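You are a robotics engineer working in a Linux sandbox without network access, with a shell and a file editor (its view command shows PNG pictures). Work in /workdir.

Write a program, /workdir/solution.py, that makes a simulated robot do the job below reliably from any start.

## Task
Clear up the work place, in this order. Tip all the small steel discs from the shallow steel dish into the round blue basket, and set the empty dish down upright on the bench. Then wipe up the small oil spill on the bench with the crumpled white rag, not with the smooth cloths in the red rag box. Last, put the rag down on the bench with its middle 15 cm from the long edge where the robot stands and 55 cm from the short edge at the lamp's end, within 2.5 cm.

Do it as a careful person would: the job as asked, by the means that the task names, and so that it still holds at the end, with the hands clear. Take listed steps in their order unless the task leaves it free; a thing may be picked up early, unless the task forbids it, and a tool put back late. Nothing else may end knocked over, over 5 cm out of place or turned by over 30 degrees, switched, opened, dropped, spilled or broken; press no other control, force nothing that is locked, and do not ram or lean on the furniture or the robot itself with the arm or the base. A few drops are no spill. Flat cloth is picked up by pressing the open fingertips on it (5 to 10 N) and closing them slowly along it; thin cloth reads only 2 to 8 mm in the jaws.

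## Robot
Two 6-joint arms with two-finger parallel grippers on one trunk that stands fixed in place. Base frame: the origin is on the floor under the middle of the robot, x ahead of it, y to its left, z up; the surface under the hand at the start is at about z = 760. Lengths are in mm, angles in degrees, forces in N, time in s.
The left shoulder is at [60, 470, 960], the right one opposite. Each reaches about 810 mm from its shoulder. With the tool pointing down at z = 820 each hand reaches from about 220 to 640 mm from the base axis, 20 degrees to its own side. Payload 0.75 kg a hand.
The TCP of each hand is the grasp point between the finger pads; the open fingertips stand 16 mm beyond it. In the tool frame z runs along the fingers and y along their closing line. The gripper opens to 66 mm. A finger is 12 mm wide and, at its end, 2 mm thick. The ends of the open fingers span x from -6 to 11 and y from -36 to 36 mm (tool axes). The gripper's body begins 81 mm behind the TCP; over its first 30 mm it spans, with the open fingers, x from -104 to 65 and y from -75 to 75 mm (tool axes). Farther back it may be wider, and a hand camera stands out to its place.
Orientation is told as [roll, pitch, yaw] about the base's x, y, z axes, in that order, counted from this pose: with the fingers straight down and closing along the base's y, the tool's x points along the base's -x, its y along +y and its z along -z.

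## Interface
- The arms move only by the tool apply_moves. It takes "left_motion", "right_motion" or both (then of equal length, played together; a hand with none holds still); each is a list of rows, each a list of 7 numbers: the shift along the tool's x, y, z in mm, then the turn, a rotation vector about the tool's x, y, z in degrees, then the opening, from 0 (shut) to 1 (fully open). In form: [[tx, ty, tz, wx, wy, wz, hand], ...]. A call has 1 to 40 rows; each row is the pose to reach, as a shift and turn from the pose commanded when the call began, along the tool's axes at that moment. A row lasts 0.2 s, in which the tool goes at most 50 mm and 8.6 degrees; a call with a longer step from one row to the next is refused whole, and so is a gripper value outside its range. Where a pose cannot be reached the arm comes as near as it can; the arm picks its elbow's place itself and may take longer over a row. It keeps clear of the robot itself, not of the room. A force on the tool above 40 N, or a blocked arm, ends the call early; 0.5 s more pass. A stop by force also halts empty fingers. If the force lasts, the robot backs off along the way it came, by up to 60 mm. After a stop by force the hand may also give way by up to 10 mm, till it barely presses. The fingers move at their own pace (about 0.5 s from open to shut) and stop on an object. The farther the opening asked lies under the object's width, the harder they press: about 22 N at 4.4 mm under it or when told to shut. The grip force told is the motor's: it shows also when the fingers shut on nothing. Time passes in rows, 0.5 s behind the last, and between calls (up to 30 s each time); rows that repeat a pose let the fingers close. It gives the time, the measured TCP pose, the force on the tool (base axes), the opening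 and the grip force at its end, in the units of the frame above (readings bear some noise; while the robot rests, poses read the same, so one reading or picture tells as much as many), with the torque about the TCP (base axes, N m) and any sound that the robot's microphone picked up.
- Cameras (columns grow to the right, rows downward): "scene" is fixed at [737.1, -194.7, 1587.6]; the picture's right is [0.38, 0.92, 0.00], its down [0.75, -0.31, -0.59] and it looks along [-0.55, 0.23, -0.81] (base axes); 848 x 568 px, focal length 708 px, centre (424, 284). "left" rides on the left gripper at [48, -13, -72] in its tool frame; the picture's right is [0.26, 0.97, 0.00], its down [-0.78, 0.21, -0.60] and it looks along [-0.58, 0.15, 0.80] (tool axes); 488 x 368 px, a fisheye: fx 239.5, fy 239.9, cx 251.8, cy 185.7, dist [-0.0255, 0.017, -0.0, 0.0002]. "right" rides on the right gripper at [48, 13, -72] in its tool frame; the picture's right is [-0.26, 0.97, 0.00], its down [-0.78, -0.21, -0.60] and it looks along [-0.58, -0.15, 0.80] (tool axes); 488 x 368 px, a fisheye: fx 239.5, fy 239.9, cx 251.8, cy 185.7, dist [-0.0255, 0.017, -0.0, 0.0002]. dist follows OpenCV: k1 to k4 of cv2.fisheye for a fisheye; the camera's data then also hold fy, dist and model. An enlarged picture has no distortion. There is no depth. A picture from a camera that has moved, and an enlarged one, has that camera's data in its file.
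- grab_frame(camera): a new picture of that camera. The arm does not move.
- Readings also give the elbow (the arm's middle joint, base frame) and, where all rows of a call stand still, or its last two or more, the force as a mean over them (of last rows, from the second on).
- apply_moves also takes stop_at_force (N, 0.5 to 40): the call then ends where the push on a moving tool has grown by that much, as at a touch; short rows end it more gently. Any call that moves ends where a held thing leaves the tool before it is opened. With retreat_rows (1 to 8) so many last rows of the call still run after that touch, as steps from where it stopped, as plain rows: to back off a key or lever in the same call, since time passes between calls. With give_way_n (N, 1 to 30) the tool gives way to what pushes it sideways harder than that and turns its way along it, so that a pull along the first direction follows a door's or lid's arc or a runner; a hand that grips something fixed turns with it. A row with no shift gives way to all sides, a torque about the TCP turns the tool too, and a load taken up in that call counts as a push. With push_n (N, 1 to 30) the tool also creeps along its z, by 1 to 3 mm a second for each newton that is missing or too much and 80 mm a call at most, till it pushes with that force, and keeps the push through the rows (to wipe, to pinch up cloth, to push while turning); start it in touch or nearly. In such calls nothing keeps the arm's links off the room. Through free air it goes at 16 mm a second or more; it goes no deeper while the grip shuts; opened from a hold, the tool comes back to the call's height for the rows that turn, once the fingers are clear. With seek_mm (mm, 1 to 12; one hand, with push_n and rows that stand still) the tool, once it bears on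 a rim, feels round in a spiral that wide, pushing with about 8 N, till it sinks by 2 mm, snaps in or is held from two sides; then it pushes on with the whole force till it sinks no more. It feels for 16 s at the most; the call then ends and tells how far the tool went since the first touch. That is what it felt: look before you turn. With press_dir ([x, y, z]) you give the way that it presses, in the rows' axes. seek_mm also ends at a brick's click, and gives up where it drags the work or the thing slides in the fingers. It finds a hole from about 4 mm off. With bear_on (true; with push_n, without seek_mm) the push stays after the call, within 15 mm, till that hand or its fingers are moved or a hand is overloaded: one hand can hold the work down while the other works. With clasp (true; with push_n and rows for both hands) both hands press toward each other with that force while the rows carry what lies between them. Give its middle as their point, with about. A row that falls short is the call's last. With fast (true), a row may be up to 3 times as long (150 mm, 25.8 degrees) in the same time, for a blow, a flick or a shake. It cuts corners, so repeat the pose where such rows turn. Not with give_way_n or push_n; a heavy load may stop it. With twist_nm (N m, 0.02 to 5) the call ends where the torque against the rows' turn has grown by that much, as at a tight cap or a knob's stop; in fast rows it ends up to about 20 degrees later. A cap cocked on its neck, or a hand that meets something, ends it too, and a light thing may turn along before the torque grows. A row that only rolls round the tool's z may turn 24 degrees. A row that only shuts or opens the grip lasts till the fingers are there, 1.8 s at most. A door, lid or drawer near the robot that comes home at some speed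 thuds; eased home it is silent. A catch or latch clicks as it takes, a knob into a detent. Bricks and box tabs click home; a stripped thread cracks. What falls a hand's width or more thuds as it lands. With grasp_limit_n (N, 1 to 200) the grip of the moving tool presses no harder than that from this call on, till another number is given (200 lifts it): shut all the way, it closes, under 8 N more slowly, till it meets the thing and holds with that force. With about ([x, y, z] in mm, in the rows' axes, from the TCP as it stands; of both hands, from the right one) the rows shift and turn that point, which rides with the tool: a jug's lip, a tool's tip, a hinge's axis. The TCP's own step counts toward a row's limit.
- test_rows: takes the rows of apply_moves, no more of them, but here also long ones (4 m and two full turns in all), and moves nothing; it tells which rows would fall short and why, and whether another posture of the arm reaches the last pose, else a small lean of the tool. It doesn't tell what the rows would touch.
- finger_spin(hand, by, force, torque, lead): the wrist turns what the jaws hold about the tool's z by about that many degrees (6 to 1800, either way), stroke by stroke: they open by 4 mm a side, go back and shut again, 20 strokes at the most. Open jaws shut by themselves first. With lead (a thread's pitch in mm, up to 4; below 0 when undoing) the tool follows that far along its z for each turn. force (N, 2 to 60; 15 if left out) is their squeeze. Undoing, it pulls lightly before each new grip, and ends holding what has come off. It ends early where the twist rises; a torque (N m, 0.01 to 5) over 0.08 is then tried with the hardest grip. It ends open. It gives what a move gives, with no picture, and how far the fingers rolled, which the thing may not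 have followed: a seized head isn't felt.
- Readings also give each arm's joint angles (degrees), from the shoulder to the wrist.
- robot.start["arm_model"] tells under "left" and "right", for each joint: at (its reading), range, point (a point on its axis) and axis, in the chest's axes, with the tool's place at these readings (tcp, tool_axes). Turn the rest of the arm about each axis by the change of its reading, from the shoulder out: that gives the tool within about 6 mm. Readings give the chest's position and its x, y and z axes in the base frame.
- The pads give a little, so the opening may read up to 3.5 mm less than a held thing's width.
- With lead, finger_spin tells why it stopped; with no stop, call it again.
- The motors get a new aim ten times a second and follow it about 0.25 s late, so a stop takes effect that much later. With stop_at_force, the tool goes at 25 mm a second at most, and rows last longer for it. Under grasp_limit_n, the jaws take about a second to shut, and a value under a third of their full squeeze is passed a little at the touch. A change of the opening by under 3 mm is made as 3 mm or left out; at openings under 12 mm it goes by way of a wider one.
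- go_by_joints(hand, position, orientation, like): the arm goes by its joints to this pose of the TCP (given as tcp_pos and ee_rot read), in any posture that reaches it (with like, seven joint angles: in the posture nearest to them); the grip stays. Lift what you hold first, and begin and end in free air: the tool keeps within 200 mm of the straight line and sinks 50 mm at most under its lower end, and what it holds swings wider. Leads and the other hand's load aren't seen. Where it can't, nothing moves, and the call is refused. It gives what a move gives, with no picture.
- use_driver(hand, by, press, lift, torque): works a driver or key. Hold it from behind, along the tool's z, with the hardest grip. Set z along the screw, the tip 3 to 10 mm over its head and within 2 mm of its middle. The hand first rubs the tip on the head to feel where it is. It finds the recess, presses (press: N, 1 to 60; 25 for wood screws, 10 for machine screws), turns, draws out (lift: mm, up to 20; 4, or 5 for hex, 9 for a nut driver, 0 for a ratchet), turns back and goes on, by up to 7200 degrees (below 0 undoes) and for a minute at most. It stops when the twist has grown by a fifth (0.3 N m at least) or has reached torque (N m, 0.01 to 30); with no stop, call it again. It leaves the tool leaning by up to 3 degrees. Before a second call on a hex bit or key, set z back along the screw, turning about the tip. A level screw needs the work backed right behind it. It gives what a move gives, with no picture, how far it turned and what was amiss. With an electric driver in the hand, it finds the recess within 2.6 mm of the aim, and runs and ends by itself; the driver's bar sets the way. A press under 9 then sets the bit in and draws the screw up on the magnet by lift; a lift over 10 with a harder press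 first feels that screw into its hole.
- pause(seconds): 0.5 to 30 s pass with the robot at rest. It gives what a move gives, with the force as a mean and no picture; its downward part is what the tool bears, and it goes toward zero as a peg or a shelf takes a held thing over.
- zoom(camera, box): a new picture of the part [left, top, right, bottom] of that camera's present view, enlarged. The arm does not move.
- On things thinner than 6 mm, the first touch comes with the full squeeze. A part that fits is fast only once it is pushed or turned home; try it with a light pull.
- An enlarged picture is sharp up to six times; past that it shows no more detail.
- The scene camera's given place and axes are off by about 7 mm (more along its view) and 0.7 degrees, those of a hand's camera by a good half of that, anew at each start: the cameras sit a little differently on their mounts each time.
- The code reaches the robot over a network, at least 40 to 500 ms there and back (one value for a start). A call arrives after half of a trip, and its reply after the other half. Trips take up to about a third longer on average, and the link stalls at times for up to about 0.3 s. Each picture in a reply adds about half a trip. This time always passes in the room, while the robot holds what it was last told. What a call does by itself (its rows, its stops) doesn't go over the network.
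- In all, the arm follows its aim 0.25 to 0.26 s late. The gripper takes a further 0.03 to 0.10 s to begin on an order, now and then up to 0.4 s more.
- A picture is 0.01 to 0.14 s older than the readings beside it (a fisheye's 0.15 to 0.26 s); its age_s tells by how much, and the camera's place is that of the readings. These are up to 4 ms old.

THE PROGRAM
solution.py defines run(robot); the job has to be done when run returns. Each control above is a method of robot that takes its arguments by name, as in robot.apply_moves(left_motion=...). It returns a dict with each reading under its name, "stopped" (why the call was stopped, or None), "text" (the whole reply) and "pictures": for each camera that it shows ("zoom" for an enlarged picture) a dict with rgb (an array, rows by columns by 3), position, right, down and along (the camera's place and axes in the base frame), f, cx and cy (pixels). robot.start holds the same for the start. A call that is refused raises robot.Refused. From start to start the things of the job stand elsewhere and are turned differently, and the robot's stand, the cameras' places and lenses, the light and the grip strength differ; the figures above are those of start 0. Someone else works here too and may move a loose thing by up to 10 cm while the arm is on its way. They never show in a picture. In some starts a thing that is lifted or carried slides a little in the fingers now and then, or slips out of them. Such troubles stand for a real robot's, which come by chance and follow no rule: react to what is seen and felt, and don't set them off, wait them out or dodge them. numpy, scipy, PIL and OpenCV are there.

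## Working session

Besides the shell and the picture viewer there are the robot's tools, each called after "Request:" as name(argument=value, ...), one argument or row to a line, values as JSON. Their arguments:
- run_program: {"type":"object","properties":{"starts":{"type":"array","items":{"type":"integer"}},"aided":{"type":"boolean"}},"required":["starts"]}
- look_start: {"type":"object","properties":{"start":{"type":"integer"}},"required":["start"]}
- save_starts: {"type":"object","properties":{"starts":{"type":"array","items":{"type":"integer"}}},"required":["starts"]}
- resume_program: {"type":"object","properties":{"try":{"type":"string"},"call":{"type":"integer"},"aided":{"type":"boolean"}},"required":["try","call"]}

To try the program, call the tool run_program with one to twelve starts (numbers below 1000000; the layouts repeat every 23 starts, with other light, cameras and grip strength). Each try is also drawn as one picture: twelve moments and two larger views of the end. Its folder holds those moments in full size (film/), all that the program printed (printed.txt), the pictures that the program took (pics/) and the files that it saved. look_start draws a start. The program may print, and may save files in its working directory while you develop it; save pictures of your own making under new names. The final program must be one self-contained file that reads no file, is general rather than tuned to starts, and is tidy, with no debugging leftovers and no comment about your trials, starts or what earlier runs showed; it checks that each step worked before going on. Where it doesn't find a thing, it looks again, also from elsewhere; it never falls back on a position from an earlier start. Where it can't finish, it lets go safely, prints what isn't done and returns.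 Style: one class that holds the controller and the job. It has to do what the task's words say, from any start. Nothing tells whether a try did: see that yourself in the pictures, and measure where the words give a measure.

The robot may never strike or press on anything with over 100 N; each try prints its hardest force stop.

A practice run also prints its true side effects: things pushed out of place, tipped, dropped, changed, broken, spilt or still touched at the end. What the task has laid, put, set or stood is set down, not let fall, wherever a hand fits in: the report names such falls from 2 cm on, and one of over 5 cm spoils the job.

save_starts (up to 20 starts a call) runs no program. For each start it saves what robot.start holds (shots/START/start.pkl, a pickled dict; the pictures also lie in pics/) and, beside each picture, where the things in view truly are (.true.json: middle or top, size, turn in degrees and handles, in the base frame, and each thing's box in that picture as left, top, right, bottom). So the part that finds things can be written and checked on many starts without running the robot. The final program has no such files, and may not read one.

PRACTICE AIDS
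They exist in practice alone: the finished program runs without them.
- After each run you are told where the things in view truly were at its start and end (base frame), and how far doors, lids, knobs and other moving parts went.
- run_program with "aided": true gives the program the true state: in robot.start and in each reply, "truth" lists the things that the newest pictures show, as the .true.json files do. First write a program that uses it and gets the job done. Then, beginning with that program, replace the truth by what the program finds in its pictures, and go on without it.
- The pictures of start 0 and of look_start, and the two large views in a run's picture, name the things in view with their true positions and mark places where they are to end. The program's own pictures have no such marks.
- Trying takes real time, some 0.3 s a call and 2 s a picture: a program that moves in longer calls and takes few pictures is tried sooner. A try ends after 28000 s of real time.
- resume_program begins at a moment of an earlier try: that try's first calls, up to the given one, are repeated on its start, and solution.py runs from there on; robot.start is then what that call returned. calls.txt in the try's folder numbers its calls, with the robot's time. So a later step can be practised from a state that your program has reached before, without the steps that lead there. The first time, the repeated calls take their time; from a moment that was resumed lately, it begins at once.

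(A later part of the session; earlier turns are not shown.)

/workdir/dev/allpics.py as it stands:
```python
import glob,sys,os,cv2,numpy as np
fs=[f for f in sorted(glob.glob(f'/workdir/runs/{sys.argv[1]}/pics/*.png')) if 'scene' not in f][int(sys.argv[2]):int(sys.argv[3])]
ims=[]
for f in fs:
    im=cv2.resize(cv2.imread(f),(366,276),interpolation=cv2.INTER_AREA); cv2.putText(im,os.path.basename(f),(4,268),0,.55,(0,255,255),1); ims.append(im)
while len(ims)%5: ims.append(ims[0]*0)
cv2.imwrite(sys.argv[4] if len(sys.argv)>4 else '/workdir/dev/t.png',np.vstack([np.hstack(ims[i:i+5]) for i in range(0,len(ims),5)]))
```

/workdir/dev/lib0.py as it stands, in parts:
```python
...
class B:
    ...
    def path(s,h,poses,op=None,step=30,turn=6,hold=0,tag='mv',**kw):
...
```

Request:
run_program(
  starts=[4630,4635,4636,4637,4638,4639,4640,4641,4642,4643,4644,4645],
  aided=false,
)

```text
start 4630: the program ran to its end; ended at 240 s after 124 calls; force stops 0; side effects: none; picture: runs/043_start4630/film.png
truly, at the start (base frame, mm): steel sample dish middle [265.0, 200.0, 772.0], turned 116.0 degrees; blue basket middle [445.0, 40.0, 793.0], turned -90.0 degrees; sample disc middle [260.0, 211.0, 765.0], turned -147.0 degrees; sample disc middle [258.0, 190.0, 765.0], turned -147.0 degrees; sample disc middle [277.0, 199.0, 765.0], turned 178.0 degrees; sample disc middle [250.0, 229.0, 765.0], turned 151.0 degrees; sample disc middle [233.0, 207.0, 765.0], turned 123.0 degrees; sample disc middle [240.0, 179.0, 765.0], turned 162.0 degrees; sample disc middle [265.0, 167.0, 765.0], turned 165.0 degrees; sample disc middle [291.0, 180.0, 765.0], turned 122.0 degrees; sample disc middle [297.0, 208.0, 765.0], turned 122.0 degrees; sample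 disc middle [279.0, 230.0, 765.0], turned -124.0 degrees; green bench top top [635.0, -650.0, 760.0], turned -90.0 degrees; white rag middle [313.0, -197.0, 768.0], its own corners [[227.0, -219.0, 760.0], [349.0, -282.0, 760.0], [387.0, -168.0, 764.0], [282.0, -105.0, 760.0]], 76% lying open; lamp dimmer middle [582.0, 244.0, 794.0], turned -4.0 degrees; dimmer dial middle [557.0, 136.0, 797.0], turned to 0.0 degrees (shut 0.0, open 270.0)
truly, at the end (base frame, mm): steel sample dish middle [421.0, 421.0, 772.0], turned 112.0 degrees; blue basket middle [445.0, 40.0, 793.0], turned -90.0 degrees; sample disc middle [461.0, 77.0, 768.0], turned 78.0 degrees; sample disc middle [452.0, 54.0, 765.0], turned -74.0 degrees; sample disc middle [438.0, 74.0, 765.0], turned 19.0 degrees; sample disc middle [457.0, 68.0, 768.0], turned 136.0 degrees; sample disc middle [466.0, 48.0, 766.0], turned 121.0 degrees; sample disc middle [472.0, 39.0, 766.0], turned -54.0 degrees; sample disc middle [437.0, 60.0, 766.0], turned -64.0 degrees; sample disc middle [425.0, 54.0, 766.0], turned -71.0 degrees; sample disc middle [452.0, 73.0, 770.0], turned 148.0 degrees; sample disc middle [484.0, 55.0, 769.0], turned 144.0 degrees; white rag middle [353.0, 270.0, 771.0], its own corners [[334.0, 232.0, 760.0], [389.0, 261.0, 760.0], [368.0, 272.0, 760.0], [305.0, 278.0, 761.0]], 24% lying open; steel disc middle [316.0, -377.0, 764.0], turned -13.0 degrees; steel disc middle [336.0, -377.0, 764.0], turned 27.0 degrees; steel disc middle [320.0, -369.0, 761.0], turned -67.0 degrees
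truly, parts that move: dimmer dial turns from 0 (shut) to 270 (open) degrees: 0 at the start, 0 to 0 on the way, 0 at the end

start 4635: the program ran to its end; ended at 288 s after 139 calls; force stops 0; side effects: none; picture: runs/043_start4635/film.png
truly, at the start (base frame, mm): steel sample dish middle [388.0, 129.0, 772.0], turned 178.0 degrees; blue basket middle [545.0, 40.0, 793.0], turned -90.0 degrees; sample disc middle [376.0, 129.0, 765.0], turned -85.0 degrees; sample disc middle [394.0, 118.0, 765.0], turned -85.0 degrees; sample disc middle [394.0, 139.0, 765.0], turned -120.0 degrees; sample disc middle [355.0, 130.0, 765.0], turned -147.0 degrees; sample disc middle [367.0, 104.0, 765.0], turned -175.0 degrees; sample disc middle [394.0, 97.0, 765.0], turned -136.0 degrees; sample disc middle [417.0, 114.0, 765.0], turned -133.0 degrees; sample disc middle [418.0, 142.0, 765.0], turned -176.0 degrees; sample disc middle [396.0, 161.0, 765.0], turned -176.0 degrees; sample disc middle [368.0, 155.0, 765.0], turned -62.0 degrees; green bench top top [735.0, -650.0, 760.0], turned -90.0 degrees; white rag middle [413.0, -197.0, 768.0], its own corners [[327.0, -219.0, 760.0], [449.0, -282.0, 760.0], [487.0, -168.0, 764.0], [382.0, -105.0, 760.0]], 76% lying open
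truly, at the end (base frame, mm): steel sample dish middle [516.0, 427.0, 772.0], turned 170.0 degrees; blue basket middle [545.0, 40.0, 793.0], turned -90.0 degrees; sample disc middle [575.0, 58.0, 766.0], turned -97.0 degrees; sample disc middle [549.0, 70.0, 765.0], turned -78.0 degrees; sample disc middle [567.0, 79.0, 771.0], turned -30.0 degrees; sample disc middle [566.0, 65.0, 769.0], turned 93.0 degrees; sample disc middle [575.0, 41.0, 765.0], turned -68.0 degrees; sample disc middle [552.0, 42.0, 766.0], turned -38.0 degrees; sample disc middle [533.0, 61.0, 766.0], turned -30.0 degrees; sample disc middle [550.0, 80.0, 769.0], turned 166.0 degrees; sample disc middle [554.0, 76.0, 770.0], turned -140.0 degrees; sample disc middle [546.0, 43.0, 765.0], turned -151.0 degrees; green bench top top [735.0, -650.0, 760.0], turned -90.0 degrees; white rag middle [449.0, 264.0, 769.0], its own corners [[428.0, 236.0, 763.0], [456.0, 228.0, 760.0], [490.0, 264.0, 764.0], [418.0, 286.0, 760.0]], 31% lying open; steel disc middle [395.0, -401.0, 763.0], turned -57.0 degrees; steel disc middle [403.0, -384.0, 761.0], turned -59.0 degrees
truly, parts that move: dimmer dial turns from 0 (shut) to 270 (open) degrees: 0 at the start, 0 to 0 on the way, 0 at the end

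start 4636: the program ran to its end; ended at 302 s after 134 calls; force stops 0; side effects: none; picture: runs/043_start4636/film.png
truly, at the start (base frame, mm): steel sample dish middle [260.0, 78.0, 772.0], turned 102.0 degrees; blue basket middle [445.0, 40.0, 793.0], turned -90.0 degrees; sample disc middle [257.0, 90.0, 765.0], turned -161.0 degrees; sample disc middle [251.0, 70.0, 765.0], turned -161.0 degrees; sample disc middle [272.0, 74.0, 765.0], turned 164.0 degrees; sample disc middle [253.0, 110.0, 765.0], turned 137.0 degrees; sample disc middle [231.0, 92.0, 765.0], turned 109.0 degrees; sample disc middle [230.0, 64.0, 765.0], turned 148.0 degrees; sample disc middle [252.0, 46.0, 765.0], turned 151.0 degrees; sample disc middle [280.0, 52.0, 765.0], turned 108.0 degrees; sample disc middle [293.0, 78.0, 765.0], turned 108.0 degrees; sample disc middle [281.0, 103.0, 765.0], turned -138.0 degrees; white rag middle [313.0, -197.0, 768.0], its own corners [[227.0, -219.0, 760.0], [348.0, -282.0, 760.0], [387.0, -169.0, 764.0], [282.0, -105.0, 760.0]], 76% lying open; dimmer dial middle [557.0, 136.0, 797.0], turned to 0.0 degrees (shut 0.0, open 270.0); lamp dimmer middle [582.0, 244.0, 794.0], turned -5.0 degrees; passed disc middle [450.0, -310.0, 770.0], turned -61.0 degrees
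truly, at the end (base frame, mm): steel sample dish middle [423.0, 434.0, 772.0], turned 95.0 degrees; blue basket middle [445.0, 40.0, 793.0], turned -90.0 degrees; sample disc middle [470.0, 63.0, 769.0], turned 113.0 degrees; sample disc middle [457.0, 55.0, 765.0], turned -26.0 degrees; sample disc middle [445.0, 78.0, 767.0], turned 28.0 degrees; sample disc middle [463.0, 70.0, 766.0], turned -37.0 degrees; sample disc middle [460.0, 41.0, 766.0], turned 94.0 degrees; sample disc middle [476.0, 56.0, 766.0], turned -56.0 degrees; sample disc middle [452.0, 53.0, 767.0], turned -165.0 degrees; sample disc middle [434.0, 61.0, 767.0], turned -70.0 degrees; sample disc middle [428.0, 68.0, 767.0], turned -67.0 degrees; sample disc middle [421.0, 68.0, 767.0], turned -78.0 degrees; white rag middle [331.0, 270.0, 768.0], its own corners [[392.0, 286.0, 760.0], [350.0, 267.0, 760.0], [314.0, 270.0, 764.0], [326.0, 260.0, 760.0]], 26% lying open; steel disc middle [316.0, -377.0, 764.0], turned -13.0 degrees; steel disc middle [336.0, -377.0, 764.0], turned 27.0 degrees; steel disc middle [320.0, -369.0, 761.0], turned -67.0 degrees
truly, parts that move: dimmer dial turns from 0 (shut) to 270 (open) degrees: 0 at the start, 0 to 0 on the way, 0 at the end

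start 4637: the program ran to its end; ended at 251 s after 124 calls; force stops 0; side effects: none; picture: runs/043_start4637/film.png
truly, at the start (base frame, mm): steel sample dish middle [338.0, 279.0, 772.0], turned -119.0 degrees; blue basket middle [445.0, 90.0, 793.0], turned -90.0 degrees; sample disc middle [332.0, 268.0, 765.0], turned -22.0 degrees; sample disc middle [350.0, 279.0, 765.0], turned -22.0 degrees; sample disc middle [332.0, 289.0, 765.0], turned -57.0 degrees; sample disc middle [322.0, 250.0, 765.0], turned -85.0 degrees; sample disc middle [350.0, 249.0, 765.0], turned -112.0 degrees; sample disc middle [369.0, 270.0, 765.0], turned -73.0 degrees; sample disc middle [365.0, 298.0, 765.0], turned -70.0 degrees; sample disc middle [340.0, 312.0, 765.0], turned -113.0 degrees; sample disc middle [314.0, 301.0, 765.0], turned -113.0 degrees; sample disc middle [306.0, 274.0, 765.0], turned 1.0 degrees; green bench top top [635.0, -600.0, 760.0], turned -90.0 degrees; white rag middle [313.0, -147.0, 768.0], its own corners [[227.0, -169.0, 760.0], [349.0, -232.0, 760.0], [387.0, -118.0, 764.0], [282.0, -55.0, 760.0]], 76% lying open; steel disc middle [281.0, -390.0, 762.0], turned -26.0 degrees; steel disc middle [294.0, -385.0, 761.0], turned 3.0 degrees
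truly, at the end (base frame, mm): steel sample dish middle [418.0, 485.0, 772.0], turned -125.0 degrees; blue basket middle [445.0, 90.0, 793.0], turned -90.0 degrees; sample disc middle [477.0, 89.0, 765.0], turned 168.0 degrees; sample disc middle [475.0, 108.0, 766.0], turned -143.0 degrees; sample disc middle [471.0, 113.0, 767.0], turned 169.0 degrees; sample disc middle [423.0, 110.0, 766.0], turned -43.0 degrees; sample disc middle [462.0, 71.0, 765.0], turned 23.0 degrees; sample disc middle [438.0, 103.0, 765.0], turned -70.0 degrees; sample disc middle [441.0, 101.0, 768.0], turned -10.0 degrees; sample disc middle [433.0, 128.0, 768.0], turned 90.0 degrees; sample disc middle [460.0, 104.0, 767.0], turned -7.0 degrees; green bench top top [635.0, -600.0, 760.0], turned -90.0 degrees; white rag middle [348.0, 331.0, 767.0], its own corners [[393.0, 297.0, 760.0], [373.0, 317.0, 771.0], [316.0, 344.0, 767.0], [310.0, 322.0, 761.0]], 32% lying open; steel disc middle [317.0, -327.0, 764.0], turned -13.0 degrees; steel disc middle [313.0, -340.0, 763.0], turned -11.0 degrees; steel disc middle [336.0, -327.0, 764.0], turned 27.0 degrees
truly, parts that move: dimmer dial turns from 0 (shut) to 270 (open) degrees: 0 at the start, 0 to 0 on the way, 0 at the end

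start 4638: the program ran to its end; ended at 287 s after 125 calls; force stops 0; side effects: none; picture: runs/043_start4638/film.png
truly, at the start (base frame, mm): steel sample dish middle [421.0, 211.0, 772.0], turned -91.0 degrees; blue basket middle [495.0, 40.0, 793.0], turned -90.0 degrees; sample disc middle [421.0, 199.0, 765.0], turned 6.0 degrees; sample disc middle [432.0, 217.0, 765.0], turned 6.0 degrees; sample disc middle [411.0, 217.0, 765.0], turned -29.0 degrees; sample disc middle [420.0, 178.0, 765.0], turned -57.0 degrees; sample disc middle [446.0, 190.0, 765.0], turned -85.0 degrees; sample disc middle [453.0, 218.0, 765.0], turned -45.0 degrees; sample disc middle [436.0, 240.0, 765.0], turned -42.0 degrees; sample disc middle [407.0, 241.0, 765.0], turned -86.0 degrees; sample disc middle [389.0, 219.0, 765.0], turned -85.0 degrees; sample disc middle [395.0, 191.0, 765.0], turned 29.0 degrees; green bench top top [685.0, -650.0, 760.0], turned -90.0 degrees; white rag middle [363.0, -197.0, 768.0], its own corners [[277.0, -219.0, 760.0], [399.0, -282.0, 760.0], [437.0, -168.0, 764.0], [332.0, -105.0, 760.0]], 76% lying open; steel disc middle [370.0, -369.0, 761.0], turned -67.0 degrees; steel disc middle [396.0, -364.0, 761.0], turned -9.0 degrees
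truly, at the end (base frame, mm): steel sample dish middle [468.0, 428.0, 772.0], turned -101.0 degrees; blue basket middle [495.0, 40.0, 793.0], turned -90.0 degrees; sample disc middle [501.0, 75.0, 768.0], turned -70.0 degrees; sample disc middle [503.0, 65.0, 766.0], turned 57.0 degrees; sample disc middle [505.0, 43.0, 766.0], turned -30.0 degrees; sample disc middle [512.0, 59.0, 770.0], turned -40.0 degrees; sample disc middle [488.0, 45.0, 767.0], turned 109.0 degrees; sample disc middle [482.0, 69.0, 765.0], turned -43.0 degrees; sample disc middle [532.0, 50.0, 767.0], turned 168.0 degrees; sample disc middle [515.0, 41.0, 765.0], turned -54.0 degrees; sample disc middle [514.0, 52.0, 768.0], turned -52.0 degrees; white rag middle [400.0, 269.0, 769.0], its own corners [[415.0, 222.0, 762.0], [435.0, 236.0, 768.0], [406.0, 274.0, 760.0], [382.0, 284.0, 760.0]], 28% lying open; steel disc middle [367.0, -377.0, 764.0], turned -13.0 degrees; steel disc middle [353.0, -384.0, 761.0], turned -59.0 degrees; steel disc middle [345.0, -401.0, 763.0], turned -57.0 degrees; steel disc middle [363.0, -390.0, 763.0], turned -11.0 degrees
truly, parts that move: dimmer dial turns from 0 (shut) to 270 (open) degrees: 0 at the start, 0 to 0 on the way, 0 at the end

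start 4639: the program ran to its end; ended at 237 s after 124 calls; force stops 0; side effects: none; picture: runs/043_start4639/film.png
truly, at the start (base frame, mm): steel sample dish middle [271.0, 137.0, 772.0], turned 175.0 degrees; blue basket middle [445.0, 40.0, 793.0], turned -90.0 degrees; sample disc middle [259.0, 138.0, 765.0], turned -88.0 degrees; sample disc middle [276.0, 126.0, 765.0], turned -88.0 degrees; sample disc middle [278.0, 147.0, 765.0], turned -123.0 degrees; sample disc middle [238.0, 140.0, 765.0], turned -150.0 degrees; sample disc middle [249.0, 113.0, 765.0], turned -178.0 degrees; sample disc middle [276.0, 105.0, 765.0], turned -139.0 degrees; sample disc middle [299.0, 120.0, 765.0], turned -136.0 degrees; sample disc middle [301.0, 149.0, 765.0], turned -179.0 degrees; sample disc middle [281.0, 168.0, 765.0], turned -179.0 degrees; sample disc middle [253.0, 164.0, 765.0], turned -65.0 degrees; green bench top top [635.0, -650.0, 760.0], turned -90.0 degrees; white rag middle [313.0, -197.0, 768.0], its own corners [[227.0, -219.0, 760.0], [348.0, -282.0, 760.0], [387.0, -169.0, 764.0], [282.0, -105.0, 760.0]], 76% lying open; dimmer dial middle [557.0, 136.0, 797.0], turned to 0.0 degrees (shut 0.0, open 270.0); lamp dimmer middle [582.0, 244.0, 794.0], turned -5.0 degrees
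truly, at the end (base frame, mm): steel sample dish middle [422.0, 433.0, 772.0], turned 174.0 degrees; blue basket middle [445.0, 40.0, 793.0], turned -90.0 degrees; sample disc middle [476.0, 52.0, 769.0], turned -12.0 degrees; sample disc middle [452.0, 59.0, 765.0], turned -68.0 degrees; sample disc middle [456.0, 32.0, 765.0], turned 64.0 degrees; sample disc middle [464.0, 52.0, 766.0], turned -16.0 degrees; sample disc middle [437.0, 71.0, 768.0], turned -42.0 degrees; sample disc middle [474.0, 58.0, 768.0], turned -48.0 degrees; sample disc middle [446.0, 77.0, 770.0], turned -75.0 degrees; sample disc middle [451.0, 68.0, 768.0], turned -72.0 degrees; green bench top top [635.0, -650.0, 760.0], turned -90.0 degrees; white rag middle [348.0, 280.0, 768.0], its own corners [[338.0, 266.0, 760.0], [383.0, 249.0, 760.0], [368.0, 293.0, 760.0], [320.0, 302.0, 763.0]], 32% lying open; steel disc middle [316.0, -377.0, 764.0], turned -13.0 degrees; steel disc middle [320.0, -369.0, 761.0], turned -67.0 degrees; steel disc middle [336.0, -377.0, 764.0], turned 27.0 degrees; steel disc middle [313.0, -390.0, 763.0], turned -11.0 degrees
truly, parts that move: dimmer dial turns from 0 (shut) to 270 (open) degrees: 0 at the start, 0 to 0 on the way, 0 at the end

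start 4640: the program ran to its end; ended at 246 s after 124 calls; force stops 0; side effects: none; picture: runs/043_start4640/film.png
truly, at the start (base frame, mm): steel sample dish middle [273.0, 157.0, 772.0], turned -131.0 degrees; blue basket middle [445.0, 40.0, 793.0], turned -90.0 degrees; sample disc middle [265.0, 148.0, 765.0], turned -34.0 degrees; sample disc middle [285.0, 155.0, 765.0], turned -34.0 degrees; sample disc middle [269.0, 168.0, 765.0], turned -69.0 degrees; sample disc middle [252.0, 132.0, 765.0], turned -97.0 degrees; sample disc middle [279.0, 125.0, 765.0], turned -124.0 degrees; sample disc middle [302.0, 142.0, 765.0], turned -85.0 degrees; sample disc middle [303.0, 170.0, 765.0], turned -82.0 degrees; sample disc middle [282.0, 188.0, 765.0], turned -125.0 degrees; sample disc middle [254.0, 183.0, 765.0], turned -125.0 degrees; sample disc middle [241.0, 158.0, 765.0], turned -11.0 degrees; white rag middle [313.0, -197.0, 768.0], its own corners [[227.0, -219.0, 760.0], [348.0, -282.0, 760.0], [387.0, -169.0, 764.0], [282.0, -105.0, 760.0]], 76% lying open; dimmer dial middle [557.0, 136.0, 797.0], turned to 0.0 degrees (shut 0.0, open 270.0); lamp dimmer middle [582.0, 244.0, 794.0], turned -5.0 degrees; small red box middle [594.0, -72.0, 798.0], turned -98.0 degrees
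truly, at the end (base frame, mm): steel sample dish middle [420.0, 425.0, 772.0], turned -133.0 degrees; blue basket middle [445.0, 40.0, 793.0], turned -90.0 degrees; sample disc middle [461.0, 48.0, 765.0], turned 167.0 degrees; sample disc middle [455.0, 59.0, 766.0], turned 137.0 degrees; sample disc middle [464.0, 44.0, 766.0], turned 73.0 degrees; sample disc middle [459.0, 28.0, 766.0], turned 32.0 degrees; sample disc middle [439.0, 47.0, 767.0], turned -59.0 degrees; sample disc middle [424.0, 69.0, 766.0], turned -99.0 degrees; sample disc middle [433.0, 56.0, 769.0], turned 96.0 degrees; sample disc middle [435.0, 61.0, 768.0], turned 76.0 degrees; sample disc middle [458.0, 73.0, 767.0], turned 49.0 degrees; sample disc middle [478.0, 54.0, 766.0], turned -48.0 degrees; white rag middle [348.0, 266.0, 768.0], its own corners [[364.0, 246.0, 761.0], [372.0, 234.0, 764.0], [357.0, 273.0, 764.0], [324.0, 283.0, 761.0]], 27% lying open; steel disc middle [316.0, -377.0, 764.0], turned -13.0 degrees; steel disc middle [320.0, -369.0, 761.0], turned -67.0 degrees; steel disc middle [336.0, -377.0, 764.0], turned 27.0 degrees
truly, parts that move: dimmer dial turns from 0 (shut) to 270 (open) degrees: 0 at the start, 0 to 0 on the way, 0 at the end

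start 4641: the program ran to its end; ended at 290 s after 140 calls; force stops 0; side effects: none; picture: runs/043_start4641/film.png
truly, at the start (base frame, mm): steel sample dish middle [429.0, 225.0, 772.0], turned -105.0 degrees; blue basket middle [545.0, 40.0, 793.0], turned -90.0 degrees; sample disc middle [426.0, 213.0, 765.0], turned -9.0 degrees; sample disc middle [441.0, 228.0, 765.0], turned -8.0 degrees; sample disc middle [420.0, 234.0, 765.0], turned -43.0 degrees; sample disc middle [421.0, 193.0, 765.0], turned -71.0 degrees; sample disc middle [448.0, 199.0, 765.0], turned -99.0 degrees; sample disc middle [462.0, 224.0, 765.0], turned -59.0 degrees; sample disc middle [450.0, 250.0, 765.0], turned -56.0 degrees; sample disc middle [423.0, 257.0, 765.0], turned -100.0 degrees; sample disc middle [400.0, 240.0, 765.0], turned -99.0 degrees; sample disc middle [399.0, 212.0, 765.0], turned 15.0 degrees; white rag middle [413.0, -197.0, 768.0], its own corners [[327.0, -219.0, 760.0], [448.0, -282.0, 760.0], [487.0, -169.0, 764.0], [382.0, -105.0, 760.0]], 76% lying open; dimmer dial middle [657.0, 136.0, 797.0], turned to 0.0 degrees (shut 0.0, open 270.0); steel disc middle [420.0, -369.0, 761.0], turned -67.0 degrees; steel disc middle [416.0, -377.0, 764.0], turned -14.0 degrees
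truly, at the end (base frame, mm): steel sample dish middle [520.0, 432.0, 772.0], turned -104.0 degrees; blue basket middle [545.0, 40.0, 793.0], turned -90.0 degrees; sample disc middle [560.0, 65.0, 765.0], turned 167.0 degrees; sample disc middle [538.0, 83.0, 770.0], turned -92.0 degrees; sample disc middle [537.0, 56.0, 766.0], turned 125.0 degrees; sample disc middle [565.0, 43.0, 767.0], turned 75.0 degrees; sample disc middle [555.0, 37.0, 765.0], turned 150.0 degrees; sample disc middle [548.0, 51.0, 766.0], turned 2.0 degrees; sample disc middle [518.0, 44.0, 765.0], turned -157.0 degrees; sample disc middle [525.0, 82.0, 771.0], turned 3.0 degrees; sample disc middle [552.0, 70.0, 766.0], turned -121.0 degrees; sample disc middle [524.0, 64.0, 766.0], turned 145.0 degrees; green bench top top [735.0, -650.0, 760.0], turned -90.0 degrees; white rag middle [440.0, 272.0, 770.0], its own corners [[444.0, 272.0, 761.0], [451.0, 239.0, 760.0], [448.0, 265.0, 760.0], [408.0, 271.0, 764.0]], 22% lying open; steel disc middle [395.0, -401.0, 763.0], turned -57.0 degrees; steel disc middle [403.0, -384.0, 761.0], turned -59.0 degrees
truly, parts that move: dimmer dial turns from 0 (shut) to 270 (open) degrees: 0 at the start, 0 to 0 on the way, 0 at the end

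start 4642: the program ran to its end; ended at 279 s after 141 calls; force stops 0; side effects: none; picture: runs/043_start4642/film.png
truly, at the start (base frame, mm): steel sample dish middle [297.0, 133.0, 772.0], turned -2.0 degrees; blue basket middle [495.0, 90.0, 793.0], turned -90.0 degrees; sample disc middle [309.0, 133.0, 765.0], turned 95.0 degrees; sample disc middle [291.0, 144.0, 765.0], turned 95.0 degrees; sample disc middle [291.0, 123.0, 765.0], turned 60.0 degrees; sample disc middle [330.0, 132.0, 765.0], turned 32.0 degrees; sample disc middle [318.0, 158.0, 765.0], turned 5.0 degrees; sample disc middle [291.0, 165.0, 765.0], turned 44.0 degrees; sample disc middle [268.0, 148.0, 765.0], turned 47.0 degrees; sample disc middle [267.0, 120.0, 765.0], turned 4.0 degrees; sample disc middle [289.0, 101.0, 765.0], turned 4.0 degrees; sample disc middle [317.0, 107.0, 765.0], turned 118.0 degrees; green bench top top [685.0, -600.0, 760.0], turned -90.0 degrees; white rag middle [363.0, -147.0, 768.0], its own corners [[277.0, -169.0, 760.0], [398.0, -232.0, 760.0], [437.0, -119.0, 764.0], [332.0, -55.0, 760.0]], 76% lying open; steel disc middle [370.0, -319.0, 761.0], turned -67.0 degrees; steel disc middle [366.0, -327.0, 764.0], turned -14.0 degrees
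truly, at the end (base frame, mm): steel sample dish middle [470.0, 476.0, 772.0], turned -3.0 degrees; blue basket middle [495.0, 90.0, 793.0], turned -90.0 degrees; sample disc middle [510.0, 119.0, 766.0], turned -82.0 degrees; sample disc middle [503.0, 80.0, 766.0], turned 168.0 degrees; sample disc middle [523.0, 99.0, 765.0], turned 94.0 degrees; sample disc middle [481.0, 97.0, 766.0], turned 127.0 degrees; sample disc middle [504.0, 100.0, 767.0], turned -25.0 degrees; sample disc middle [489.0, 98.0, 765.0], turned -16.0 degrees; sample disc middle [529.0, 87.0, 766.0], turned 106.0 degrees; sample disc middle [491.0, 122.0, 765.0], turned -78.0 degrees; green bench top top [685.0, -600.0, 760.0], turned -90.0 degrees; white rag middle [393.0, 319.0, 767.0], its own corners [[373.0, 292.0, 760.0], [411.0, 302.0, 760.0], [422.0, 338.0, 760.0], [361.0, 321.0, 763.0]], 31% lying open; steel disc middle [345.0, -351.0, 763.0], turned -57.0 degrees; steel disc middle [353.0, -334.0, 761.0], turned -59.0 degrees; steel disc middle [366.0, -327.0, 764.0], turned -13.0 degrees; steel disc middle [363.0, -340.0, 763.0], turned -11.0 degrees
truly, parts that move: dimmer dial turns from 0 (shut) to 270 (open) degrees: 0 at the start, 0 to 0 on the way, 0 at the end

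start 4643: the program ran to its end; ended at 280 s after 124 calls; force stops 0; side effects: none; picture: runs/043_start4643/film.png
truly, at the start (base frame, mm): steel sample dish middle [249.0, 193.0, 772.0], turned 162.0 degrees; blue basket middle [445.0, 90.0, 793.0], turned -90.0 degrees; sample disc middle [237.0, 197.0, 765.0], turned -101.0 degrees; sample disc middle [252.0, 181.0, 765.0], turned -101.0 degrees; sample disc middle [258.0, 201.0, 765.0], turned -136.0 degrees; sample disc middle [218.0, 203.0, 765.0], turned -164.0 degrees; sample disc middle [222.0, 175.0, 765.0], turned 168.0 degrees; sample disc middle [246.0, 161.0, 765.0], turned -152.0 degrees; sample disc middle [273.0, 170.0, 765.0], turned -149.0 degrees; sample disc middle [281.0, 197.0, 765.0], turned 167.0 degrees; sample disc middle [266.0, 221.0, 765.0], turned 168.0 degrees; sample disc middle [238.0, 223.0, 765.0], turned -78.0 degrees; white rag middle [313.0, -147.0, 768.0], its own corners [[227.0, -169.0, 760.0], [349.0, -232.0, 760.0], [387.0, -118.0, 764.0], [282.0, -55.0, 760.0]], 76% lying open; passed disc middle [429.0, -279.0, 769.0], turned 62.0 degrees; green basket middle [468.0, -293.0, 793.0], turned -78.0 degrees; steel disc middle [346.0, -314.0, 761.0], turned -9.0 degrees
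truly, at the end (base frame, mm): steel sample dish middle [424.0, 480.0, 772.0], turned 162.0 degrees; blue basket middle [445.0, 90.0, 793.0], turned -90.0 degrees; sample disc middle [471.0, 106.0, 765.0], turned 174.0 degrees; sample disc middle [447.0, 113.0, 765.0], turned -101.0 degrees; sample disc middle [435.0, 117.0, 766.0], turned -6.0 degrees; sample disc middle [477.0, 78.0, 765.0], turned -154.0 degrees; sample disc middle [472.0, 112.0, 766.0], turned -146.0 degrees; sample disc middle [430.0, 87.0, 766.0], turned 56.0 degrees; sample disc middle [424.0, 111.0, 765.0], turned 32.0 degrees; sample disc middle [455.0, 123.0, 766.0], turned 153.0 degrees; sample disc middle [453.0, 118.0, 768.0], turned -149.0 degrees; sample disc middle [436.0, 99.0, 767.0], turned -15.0 degrees; green bench top top [635.0, -600.0, 760.0], turned -90.0 degrees; white rag middle [345.0, 317.0, 769.0], its own corners [[316.0, 295.0, 760.0], [371.0, 281.0, 760.0], [365.0, 331.0, 760.0], [333.0, 350.0, 760.0]], 34% lying open; steel disc middle [316.0, -327.0, 764.0], turned -13.0 degrees; steel disc middle [313.0, -340.0, 763.0], turned -11.0 degrees
truly, parts that move: dimmer dial turns from 0 (shut) to 270 (open) degrees: 0 at the start, 0 to 0 on the way, 0 at the end

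start 4644: the program ran to its end; ended at 261 s after 124 calls; force stops 0; side effects: none; picture: runs/043_start4644/film.png
truly, at the start (base frame, mm): steel sample dish middle [340.0, 271.0, 772.0], turned 62.0 degrees; blue basket middle [445.0, 90.0, 793.0], turned -90.0 degrees; sample disc middle [346.0, 282.0, 765.0], turned 159.0 degrees; sample disc middle [328.0, 271.0, 765.0], turned 159.0 degrees; sample disc middle [346.0, 261.0, 765.0], turned 124.0 degrees; sample disc middle [355.0, 300.0, 765.0], turned 97.0 degrees; sample disc middle [327.0, 301.0, 765.0], turned 69.0 degrees; sample disc middle [308.0, 279.0, 765.0], turned 108.0 degrees; sample disc middle [314.0, 252.0, 765.0], turned 111.0 degrees; sample disc middle [339.0, 238.0, 765.0], turned 68.0 degrees; sample disc middle [365.0, 250.0, 765.0], turned 68.0 degrees; sample disc middle [372.0, 277.0, 765.0], turned -178.0 degrees; green bench top top [635.0, -600.0, 760.0], turned -90.0 degrees; white rag middle [313.0, -147.0, 768.0], its own corners [[227.0, -169.0, 760.0], [349.0, -232.0, 760.0], [387.0, -118.0, 764.0], [282.0, -55.0, 760.0]], 76% lying open; dimmer dial middle [557.0, 186.0, 797.0], turned to 0.0 degrees (shut 0.0, open 270.0); lamp dimmer middle [582.0, 294.0, 794.0], turned -4.0 degrees
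truly, at the end (base frame, mm): steel sample dish middle [416.0, 476.0, 772.0], turned 53.0 degrees; blue basket middle [445.0, 90.0, 793.0], turned -90.0 degrees; sample disc middle [440.0, 109.0, 766.0], turned -1.0 degrees; sample disc middle [478.0, 99.0, 766.0], turned -53.0 degrees; sample disc middle [470.0, 108.0, 766.0], turned 3.0 degrees; sample disc middle [428.0, 120.0, 767.0], turned 156.0 degrees; sample disc middle [442.0, 124.0, 766.0], turned -178.0 degrees; sample disc middle [465.0, 118.0, 767.0], turned -112.0 degrees; sample disc middle [478.0, 103.0, 768.0], turned -120.0 degrees; sample disc middle [471.0, 82.0, 767.0], turned -157.0 degrees; sample disc middle [445.0, 96.0, 768.0], turned -46.0 degrees; sample disc middle [452.0, 103.0, 765.0], turned 52.0 degrees; green bench top top [635.0, -600.0, 760.0], turned -90.0 degrees; white rag middle [350.0, 313.0, 769.0], its own corners [[358.0, 296.0, 760.0], [384.0, 270.0, 760.0], [357.0, 309.0, 762.0], [311.0, 332.0, 760.0]], 26% lying open; steel disc middle [316.0, -327.0, 764.0], turned -13.0 degrees; steel disc middle [313.0, -340.0, 763.0], turned -11.0 degrees
truly, parts that move: dimmer dial turns from 0 (shut) to 270 (open) degrees: 0 at the start, 0 to 0 on the way, 0 at the end

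start 4645: the program ran to its end; ended at 260 s after 124 calls; force stops 0; side effects: none; picture: runs/043_start4645/film.png
truly, at the start (base frame, mm): steel sample dish middle [336.0, 215.0, 772.0], turned 100.0 degrees; blue basket middle [445.0, 40.0, 793.0], turned -90.0 degrees; sample disc middle [334.0, 227.0, 765.0], turned -163.0 degrees; sample disc middle [327.0, 207.0, 765.0], turned -163.0 degrees; sample disc middle [347.0, 211.0, 765.0], turned 162.0 degrees; sample disc middle [330.0, 247.0, 765.0], turned 135.0 degrees; sample disc middle [307.0, 230.0, 765.0], turned 107.0 degrees; sample disc middle [306.0, 202.0, 765.0], turned 146.0 degrees; sample disc middle [327.0, 184.0, 765.0], turned 149.0 degrees; sample disc middle [355.0, 189.0, 765.0], turned 106.0 degrees; sample disc middle [369.0, 214.0, 765.0], turned 106.0 degrees; sample disc middle [357.0, 240.0, 765.0], turned -140.0 degrees; green bench top top [635.0, -650.0, 760.0], turned -90.0 degrees; white rag middle [313.0, -197.0, 768.0], its own corners [[227.0, -219.0, 760.0], [349.0, -282.0, 760.0], [387.0, -168.0, 764.0], [282.0, -105.0, 760.0]], 76% lying open; dimmer dial middle [557.0, 136.0, 797.0], turned to 0.0 degrees (shut 0.0, open 270.0); lamp dimmer middle [582.0, 244.0, 794.0], turned -4.0 degrees
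truly, at the end (base frame, mm): steel sample dish middle [413.0, 443.0, 772.0], turned 90.0 degrees; blue basket middle [445.0, 40.0, 793.0], turned -90.0 degrees; sample disc middle [458.0, 72.0, 767.0], turned 58.0 degrees; sample disc middle [474.0, 59.0, 768.0], turned -115.0 degrees; sample disc middle [433.0, 51.0, 766.0], turned -130.0 degrees; sample disc middle [451.0, 74.0, 768.0], turned 19.0 degrees; sample disc middle [473.0, 30.0, 774.0], turned -14.0 degrees; sample disc middle [444.0, 48.0, 765.0], turned 132.0 degrees; sample disc middle [437.0, 71.0, 766.0], turned 53.0 degrees; green bench top top [635.0, -650.0, 760.0], turned -90.0 degrees; white rag middle [341.0, 278.0, 770.0], its own corners [[378.0, 238.0, 762.0], [380.0, 255.0, 760.0], [332.0, 305.0, 767.0], [313.0, 286.0, 760.0]], 26% lying open; steel disc middle [316.0, -377.0, 764.0], turned -13.0 degrees; steel disc middle [336.0, -377.0, 764.0], turned 27.0 degrees; steel disc middle [320.0, -369.0, 761.0], turned -67.0 degrees; steel disc middle [313.0, -390.0, 763.0], turned -11.0 degrees; steel disc middle [346.0, -364.0, 761.0], turned -9.0 degrees
truly, parts that move: dimmer dial turns from 0 (shut) to 270 (open) degrees: 0 at the start, 0 to 0 on the way, 0 at the end
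```

```bash
cd /workdir; cp dev/core.py dev/core_043.py; cat > dev/phases.py <<'E'
"""Per run: where the zooms fall, the sequence of cameras, and a sheet of the last dish zoom and the last oil zoom."""
import glob,sys,os,cv2,json,numpy as np
ims=[]
for d in sorted(glob.glob(f'/workdir/runs/{sys.argv[1]}_start*'),key=lambda p:int(p.split('start')[-1])):
    calls=[l.split() for l in open(d+'/calls.txt')]
    ps=sorted(glob.glob(d+'/pics/*.png'))[3:]
    seq=''.join({'left':'L','righ':'R','zoom':'z'}.get(os.path.basename(p)[4:8],'?') for p in ps)
    print(os.path.basename(d),len(calls),[c[0] for c in calls if c[3]=='zoom'],seq,repr(open(d+'/printed.txt').read()))
    dish=[p for p,a,b in zip(ps[1:],seq,seq[1:]) if a+b=='Lz']; oil=[p for p,a,b in zip(ps[1:],seq,seq[1:]) if a+b=='Rz']
    t=np.hstack([cv2.resize(cv2.imread(l[-1]),s,interpolation=cv2.INTER_AREA) for l,s in ((dish,(180,180)),(oil,(270,180)))])
    cv2.putText(t,os.path.basename(d),(4,172),0,.55,(0,255,255),1); ims.append(t)
while len(ims)%4: ims.append(ims[0]*0)
cv2.imwrite('/workdir/dev/t.png',np.vstack([np.hstack(ims[i:i+4]) for i in range(0,len(ims),4)]))
E
python3 dev/phases.py 043
```

```text
043_start4630 124 ['22', '46', '89', '99'] LLLLRLzRLRLzLLLRRRRRzRzLLL ''
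043_start4635 139 ['22', '46', '89', '99'] LLLLRLzRLRLzLLLRRRRRzRzLLLLL ''
043_start4636 134 ['22', '46', '89', '99', '109'] LLLLRLzRLRLzLLLRRRRRzRzRzLLL ''
043_start4637 124 ['22', '46', '89', '99'] LLLLRLzRLRLzLLLRRRRRzRzLLL ''
043_start4638 125 ['22', '46', '89', '99'] LLLLRLzRLRLzLLLRRRRRzRzLLL ''
043_start4639 124 ['22', '46', '89', '99'] LLLLRLzRLRLzLLLRRRRRzRzLLL ''
043_start4640 124 ['22', '46', '89', '99'] LLLLRLzRLRLzLLLRRRRRzRzLLL ''
043_start4641 140 ['22', '47', '90', '100'] LLLLRLzRLRLzLLLRRRRRzRzLLLLL ''
043_start4642 141 ['22', '43', '60', '106', '116'] LLLLRLzRLRLzLLzLLLLRRRRRzRzLLL ''
043_start4643 124 ['22', '46', '89', '99'] LLLLRLzRLRLzLLLRRRRRzRzLLL ''
043_start4644 124 ['22', '46', '89', '99'] LLLLRLzRLRLzLLLRRRRRzRzLLL ''
043_start4645 124 ['22', '46', '89', '99'] LLLLRLzRLRLzLLLRRRRRzRzLLL ''
```

View /workdir/dev/t.png

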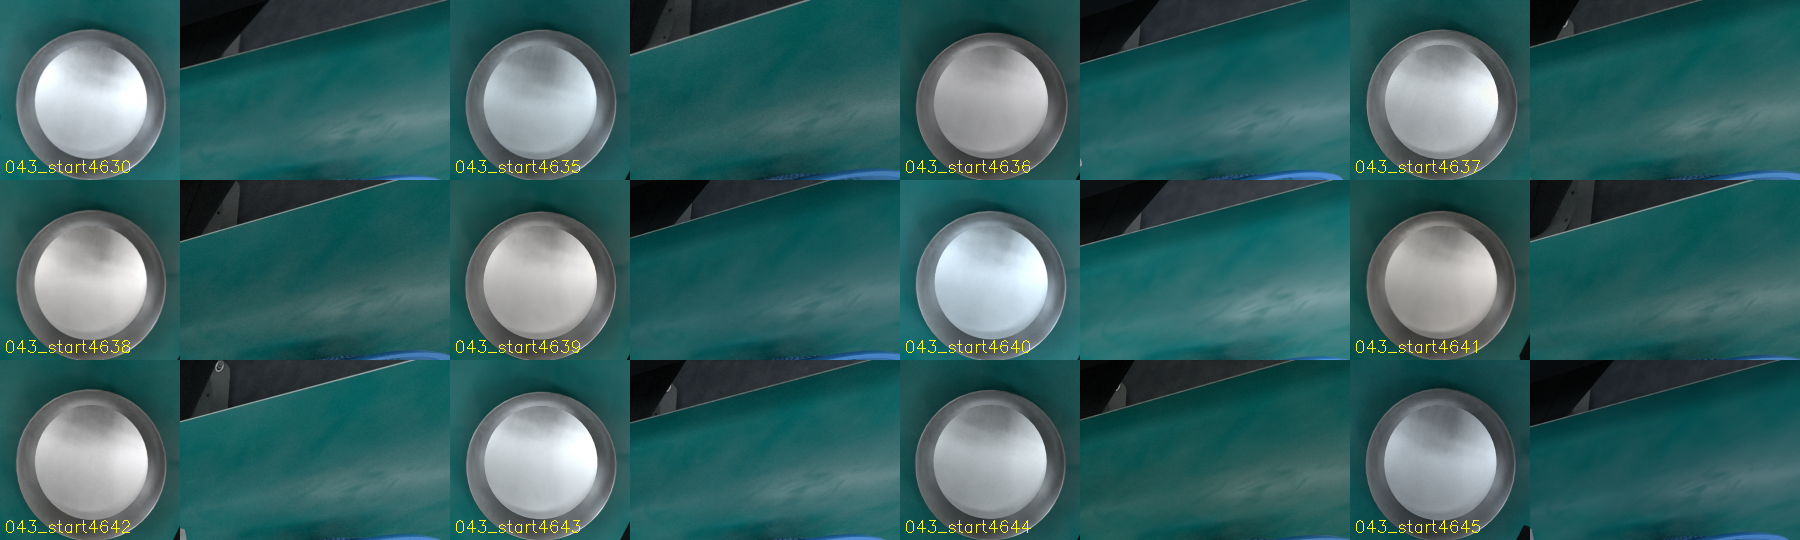

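```bash
cd /workdir; awk '{printf "%s:%s:%s  ", $1,$2,substr($4,1,5)} NR%12==0{print ""}' runs/043_start4642/calls.txt | head -6;  awk '{printf "%s:%s:%s  ", $1,$2,substr($4,1,5)} NR%12==0{print ""}' runs/043_start4643/calls.txt | head -5; python3 dev/allpics.py 043_start4642 7 22
```

```text
1:2.7:go_by  2:4.3:go_by  3:5.5:pause  4:5.8:grab_  5:7.9:go_by  6:9.1:pause  7:9.3:grab_  8:11.1:go_by  9:12.3:pause  10:12.5:grab_  11:14.5:go_by  12:15.7:pause  
13:15.9:grab_  14:17.9:go_by  15:19.7:go_by  16:20.9:pause  17:21.2:grab_  18:23.4:go_by  19:24.9:go_by  20:26.1:pause  21:26.4:grab_  22:27.0:zoom  23:29.0:go_by  24:30.3:pause  
25:30.5:grab_  26:32.4:go_by  27:34.3:apply  28:35.5:pause  29:35.8:grab_  30:37.8:apply  31:39.3:apply  32:41.2:apply  33:43.1:apply  34:48.7:apply  35:49.0:grab_  36:52.9:apply  
37:60.1:apply  38:61.7:apply  39:63.2:apply  40:64.7:go_by  41:65.9:pause  42:66.2:grab_  43:66.8:zoom  44:68.5:go_by  45:70.5:apply  46:71.7:pause  47:71.9:grab_  48:73.9:apply  
49:75.6:apply  50:77.5:apply  51:79.5:apply  52:83.6:apply  53:85.5:apply  54:87.9:apply  55:90.4:apply  56:91.8:apply  57:93.4:go_by  58:94.6:pause  59:94.9:grab_  60:95.4:zoom  
61:97.4:go_by  62:99.5:go_by  63:100.8:pause  64:101.0:grab_  65:102.4:go_by  66:103.6:pause  67:103.9:grab_  68:105.8:go_by  69:107.0:pause  70:107.3:grab_  71:109.2:go_by  72:110.4:pause  
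1:2.8:go_by  2:4.6:go_by  3:5.9:pause  4:6.2:grab_  5:8.4:go_by  6:9.7:pause  7:10.1:grab_  8:12.1:go_by  9:13.5:pause  10:13.8:grab_  11:15.8:go_by  12:17.1:pause  
13:17.5:grab_  14:19.5:go_by  15:21.8:go_by  16:23.1:pause  17:23.4:grab_  18:26.3:go_by  19:27.9:go_by  20:29.2:pause  21:29.6:grab_  22:30.3:zoom  23:32.5:go_by  24:33.8:pause  
25:34.2:grab_  26:36.1:go_by  27:38.2:apply  28:39.5:pause  29:39.9:grab_  30:42.0:apply  31:43.6:apply  32:45.7:apply  33:47.7:apply  34:53.8:apply  35:54.2:grab_  36:58.3:apply  
37:65.2:apply  38:70.0:apply  39:72.0:apply  40:74.2:apply  41:76.9:apply  42:78.3:apply  43:80.2:go_by  44:81.5:pause  45:81.8:grab_  46:82.5:zoom  47:84.7:go_by  48:86.8:go_by  
49:88.2:pause  50:88.5:grab_  51:90.7:go_by  52:92.0:pause  53:92.3:grab_  54:94.2:go_by  55:95.5:pause  56:95.9:grab_  57:98.3:go_by  58:100.1:go_by  59:101.5:pause  60:101.8:grab_  
```

View /workdir/dev/t.png

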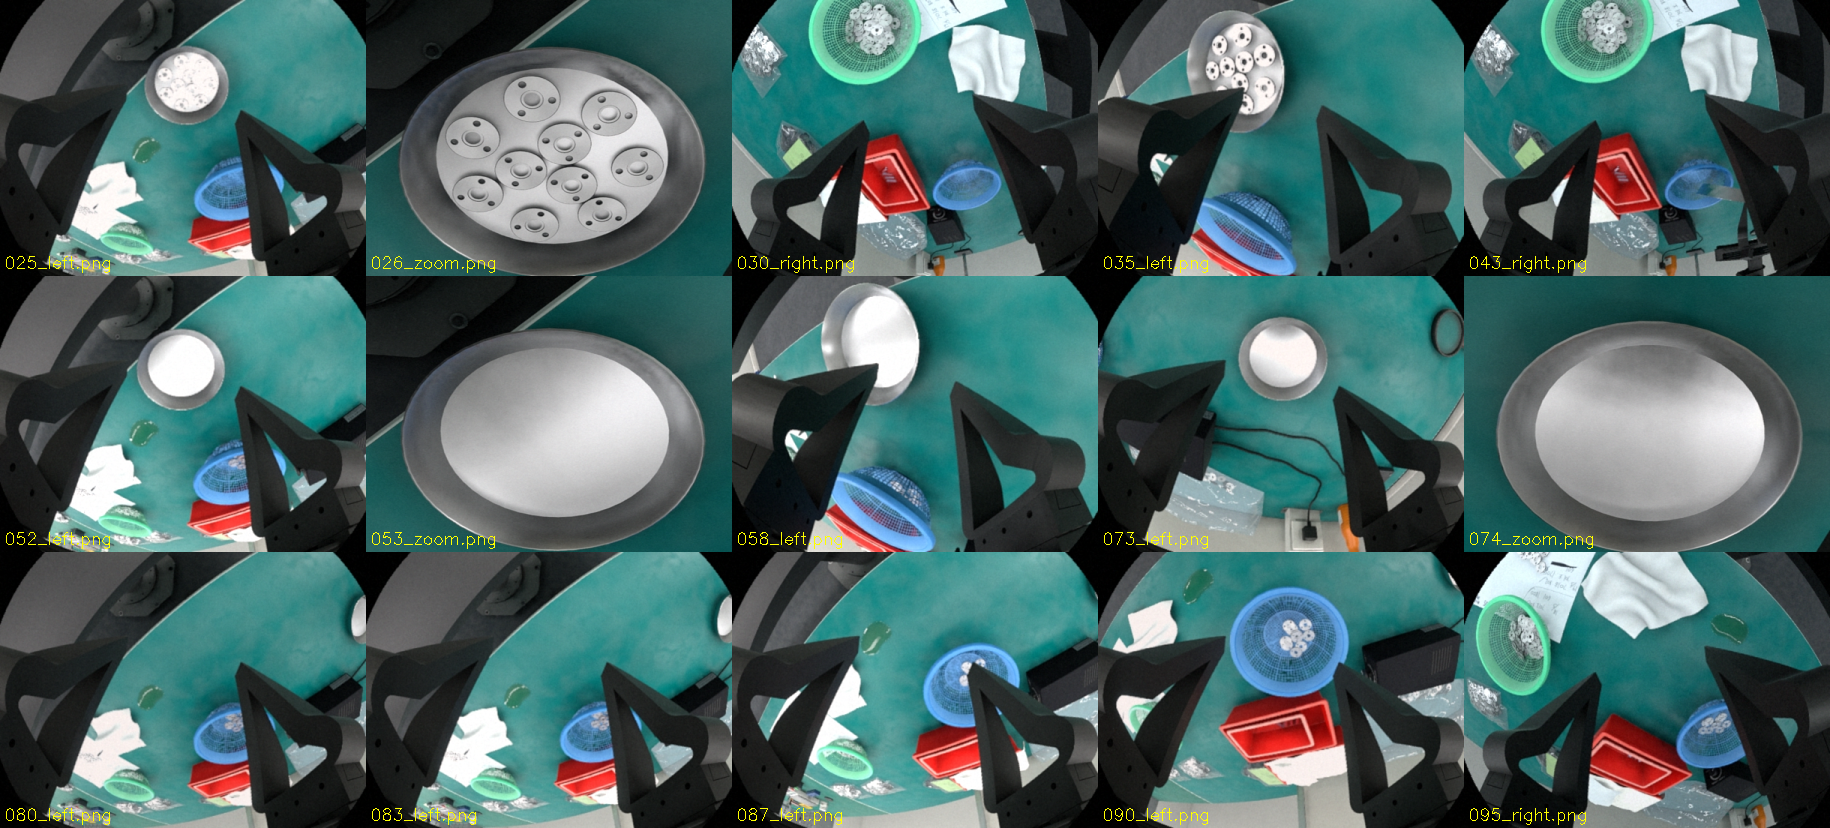

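```bash
cd /workdir; cat > solution.py <<'E'
def run(robot):
    print(robot.start["text"])
    print([(t["name"], t.get("centre")) for t in robot.start.get("truth", []) if "dish" in t["name"]])
    robot.grab_frame(camera="left")
E
```

```text
(no output)
```

Request:
resume_program(
  try="043_start4642",
  call=37,
  aided=true,
)

```text
start 4642: the program ran to its end; ended at 61 s after 1 calls; force stops 0; side effects: none; picture: runs/044_start4642/film.png
truly, at the start (base frame, mm): steel sample dish middle [297.0, 133.0, 772.0], turned -2.0 degrees; blue basket middle [495.0, 90.0, 793.0], turned -90.0 degrees; sample disc middle [309.0, 133.0, 765.0], turned 95.0 degrees; sample disc middle [291.0, 144.0, 765.0], turned 95.0 degrees; sample disc middle [291.0, 123.0, 765.0], turned 60.0 degrees; sample disc middle [330.0, 132.0, 765.0], turned 32.0 degrees; sample disc middle [318.0, 158.0, 765.0], turned 5.0 degrees; sample disc middle [291.0, 165.0, 765.0], turned 44.0 degrees; sample disc middle [268.0, 148.0, 765.0], turned 47.0 degrees; sample disc middle [267.0, 120.0, 765.0], turned 4.0 degrees; sample disc middle [289.0, 101.0, 765.0], turned 4.0 degrees; sample disc middle [317.0, 107.0, 765.0], turned 118.0 degrees; green bench top top [685.0, -600.0, 760.0], turned -90.0 degrees; white rag middle [363.0, -147.0, 768.0], its own corners [[277.0, -169.0, 760.0], [398.0, -232.0, 760.0], [437.0, -119.0, 764.0], [332.0, -55.0, 760.0]], 76% lying open; steel disc middle [370.0, -319.0, 761.0], turned -67.0 degrees; steel disc middle [366.0, -327.0, 764.0], turned -14.0 degrees
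truly, at the end (base frame, mm): steel sample dish middle [297.0, 126.0, 772.0], turned -2.0 degrees; blue basket middle [495.0, 90.0, 793.0], turned -90.0 degrees; sample disc middle [510.0, 119.0, 766.0], turned -82.0 degrees; sample disc middle [503.0, 80.0, 766.0], turned 168.0 degrees; sample disc middle [523.0, 99.0, 765.0], turned 94.0 degrees; sample disc middle [481.0, 97.0, 766.0], turned 127.0 degrees; sample disc middle [504.0, 100.0, 767.0], turned -25.0 degrees; sample disc middle [529.0, 87.0, 766.0], turned 106.0 degrees; sample disc middle [491.0, 122.0, 765.0], turned -78.0 degrees; white rag middle [363.0, -147.0, 768.0], its own corners [[277.0, -169.0, 760.0], [398.0, -232.0, 760.0], [437.0, -119.0, 764.0], [332.0, -55.0, 760.0]], 76% lying open; green basket middle [518.0, -293.0, 793.0], turned -78.0 degrees; passed disc middle [500.0, -260.0, 770.0], turned -61.0 degrees; passed disc middle [525.0, -255.0, 771.0], turned -63.0 degrees; passed disc middle [512.0, -271.0, 771.0], turned -81.0 degrees; passed disc middle [500.0, -264.0, 767.0], turned -1.0 degrees; passed disc middle [518.0, -257.0, 768.0], turned -3.0 degrees
truly, parts that move: dimmer dial turns from 0 (shut) to 270 (open) degrees: 0 at the start, 0 to 0 on the way, 0 at the end
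time_s: 60.1
left_tcp_pos: [324.1, 182.2, 809.8]
left_ee_rot: [-24.8, 0.1, -29.7]
left_contact_force: [-1.8, 0.5, 0.3]
left_moment: [-0.07, -0.05, 0.09]
left_width: 0.0
left_gripper_force: 25.9
left_joint angles: [35.1, 23.0, 0.0, 114.6, 35.6, 45.9, -20.6]
left_elbow: [200.9, 370.9, 1212.9]
right_tcp_pos: [468.5, -208.2, 993.3]
right_ee_rot: [2.3, -2.0, 78.8]
right_contact_force: [0.4, 0.5, 1.1]
right_moment: [0.01, 0.15, 0.0]
right_width: 66.0
right_gripper_force: 0.1
right_joint angles: [31.4, 26.3, 0.0, 65.6, 3.0, 88.5, -47.5]
right_elbow: [218.9, -373.0, 1203.1]
left joints allow a turn about the tool's z of: [150.0, -190.0]
chest position: [-0.1, 0.1, 959.8]
chest axes: [[1.0, 0.0, 0.0], [0.0, 1.0, 0.0], [0.0, 0.0, 1.0]]
stopped in row 29 (left hand): the held thing left the tool; the commanded pose is now the measured one
[('steel sample dish', [297.0, 126.0, 772.0])]
```

```bash
cd /workdir; cp dev/core.py solution.py; cmp solution.py dev/core_043.py && echo restored
```

```text
restored
```

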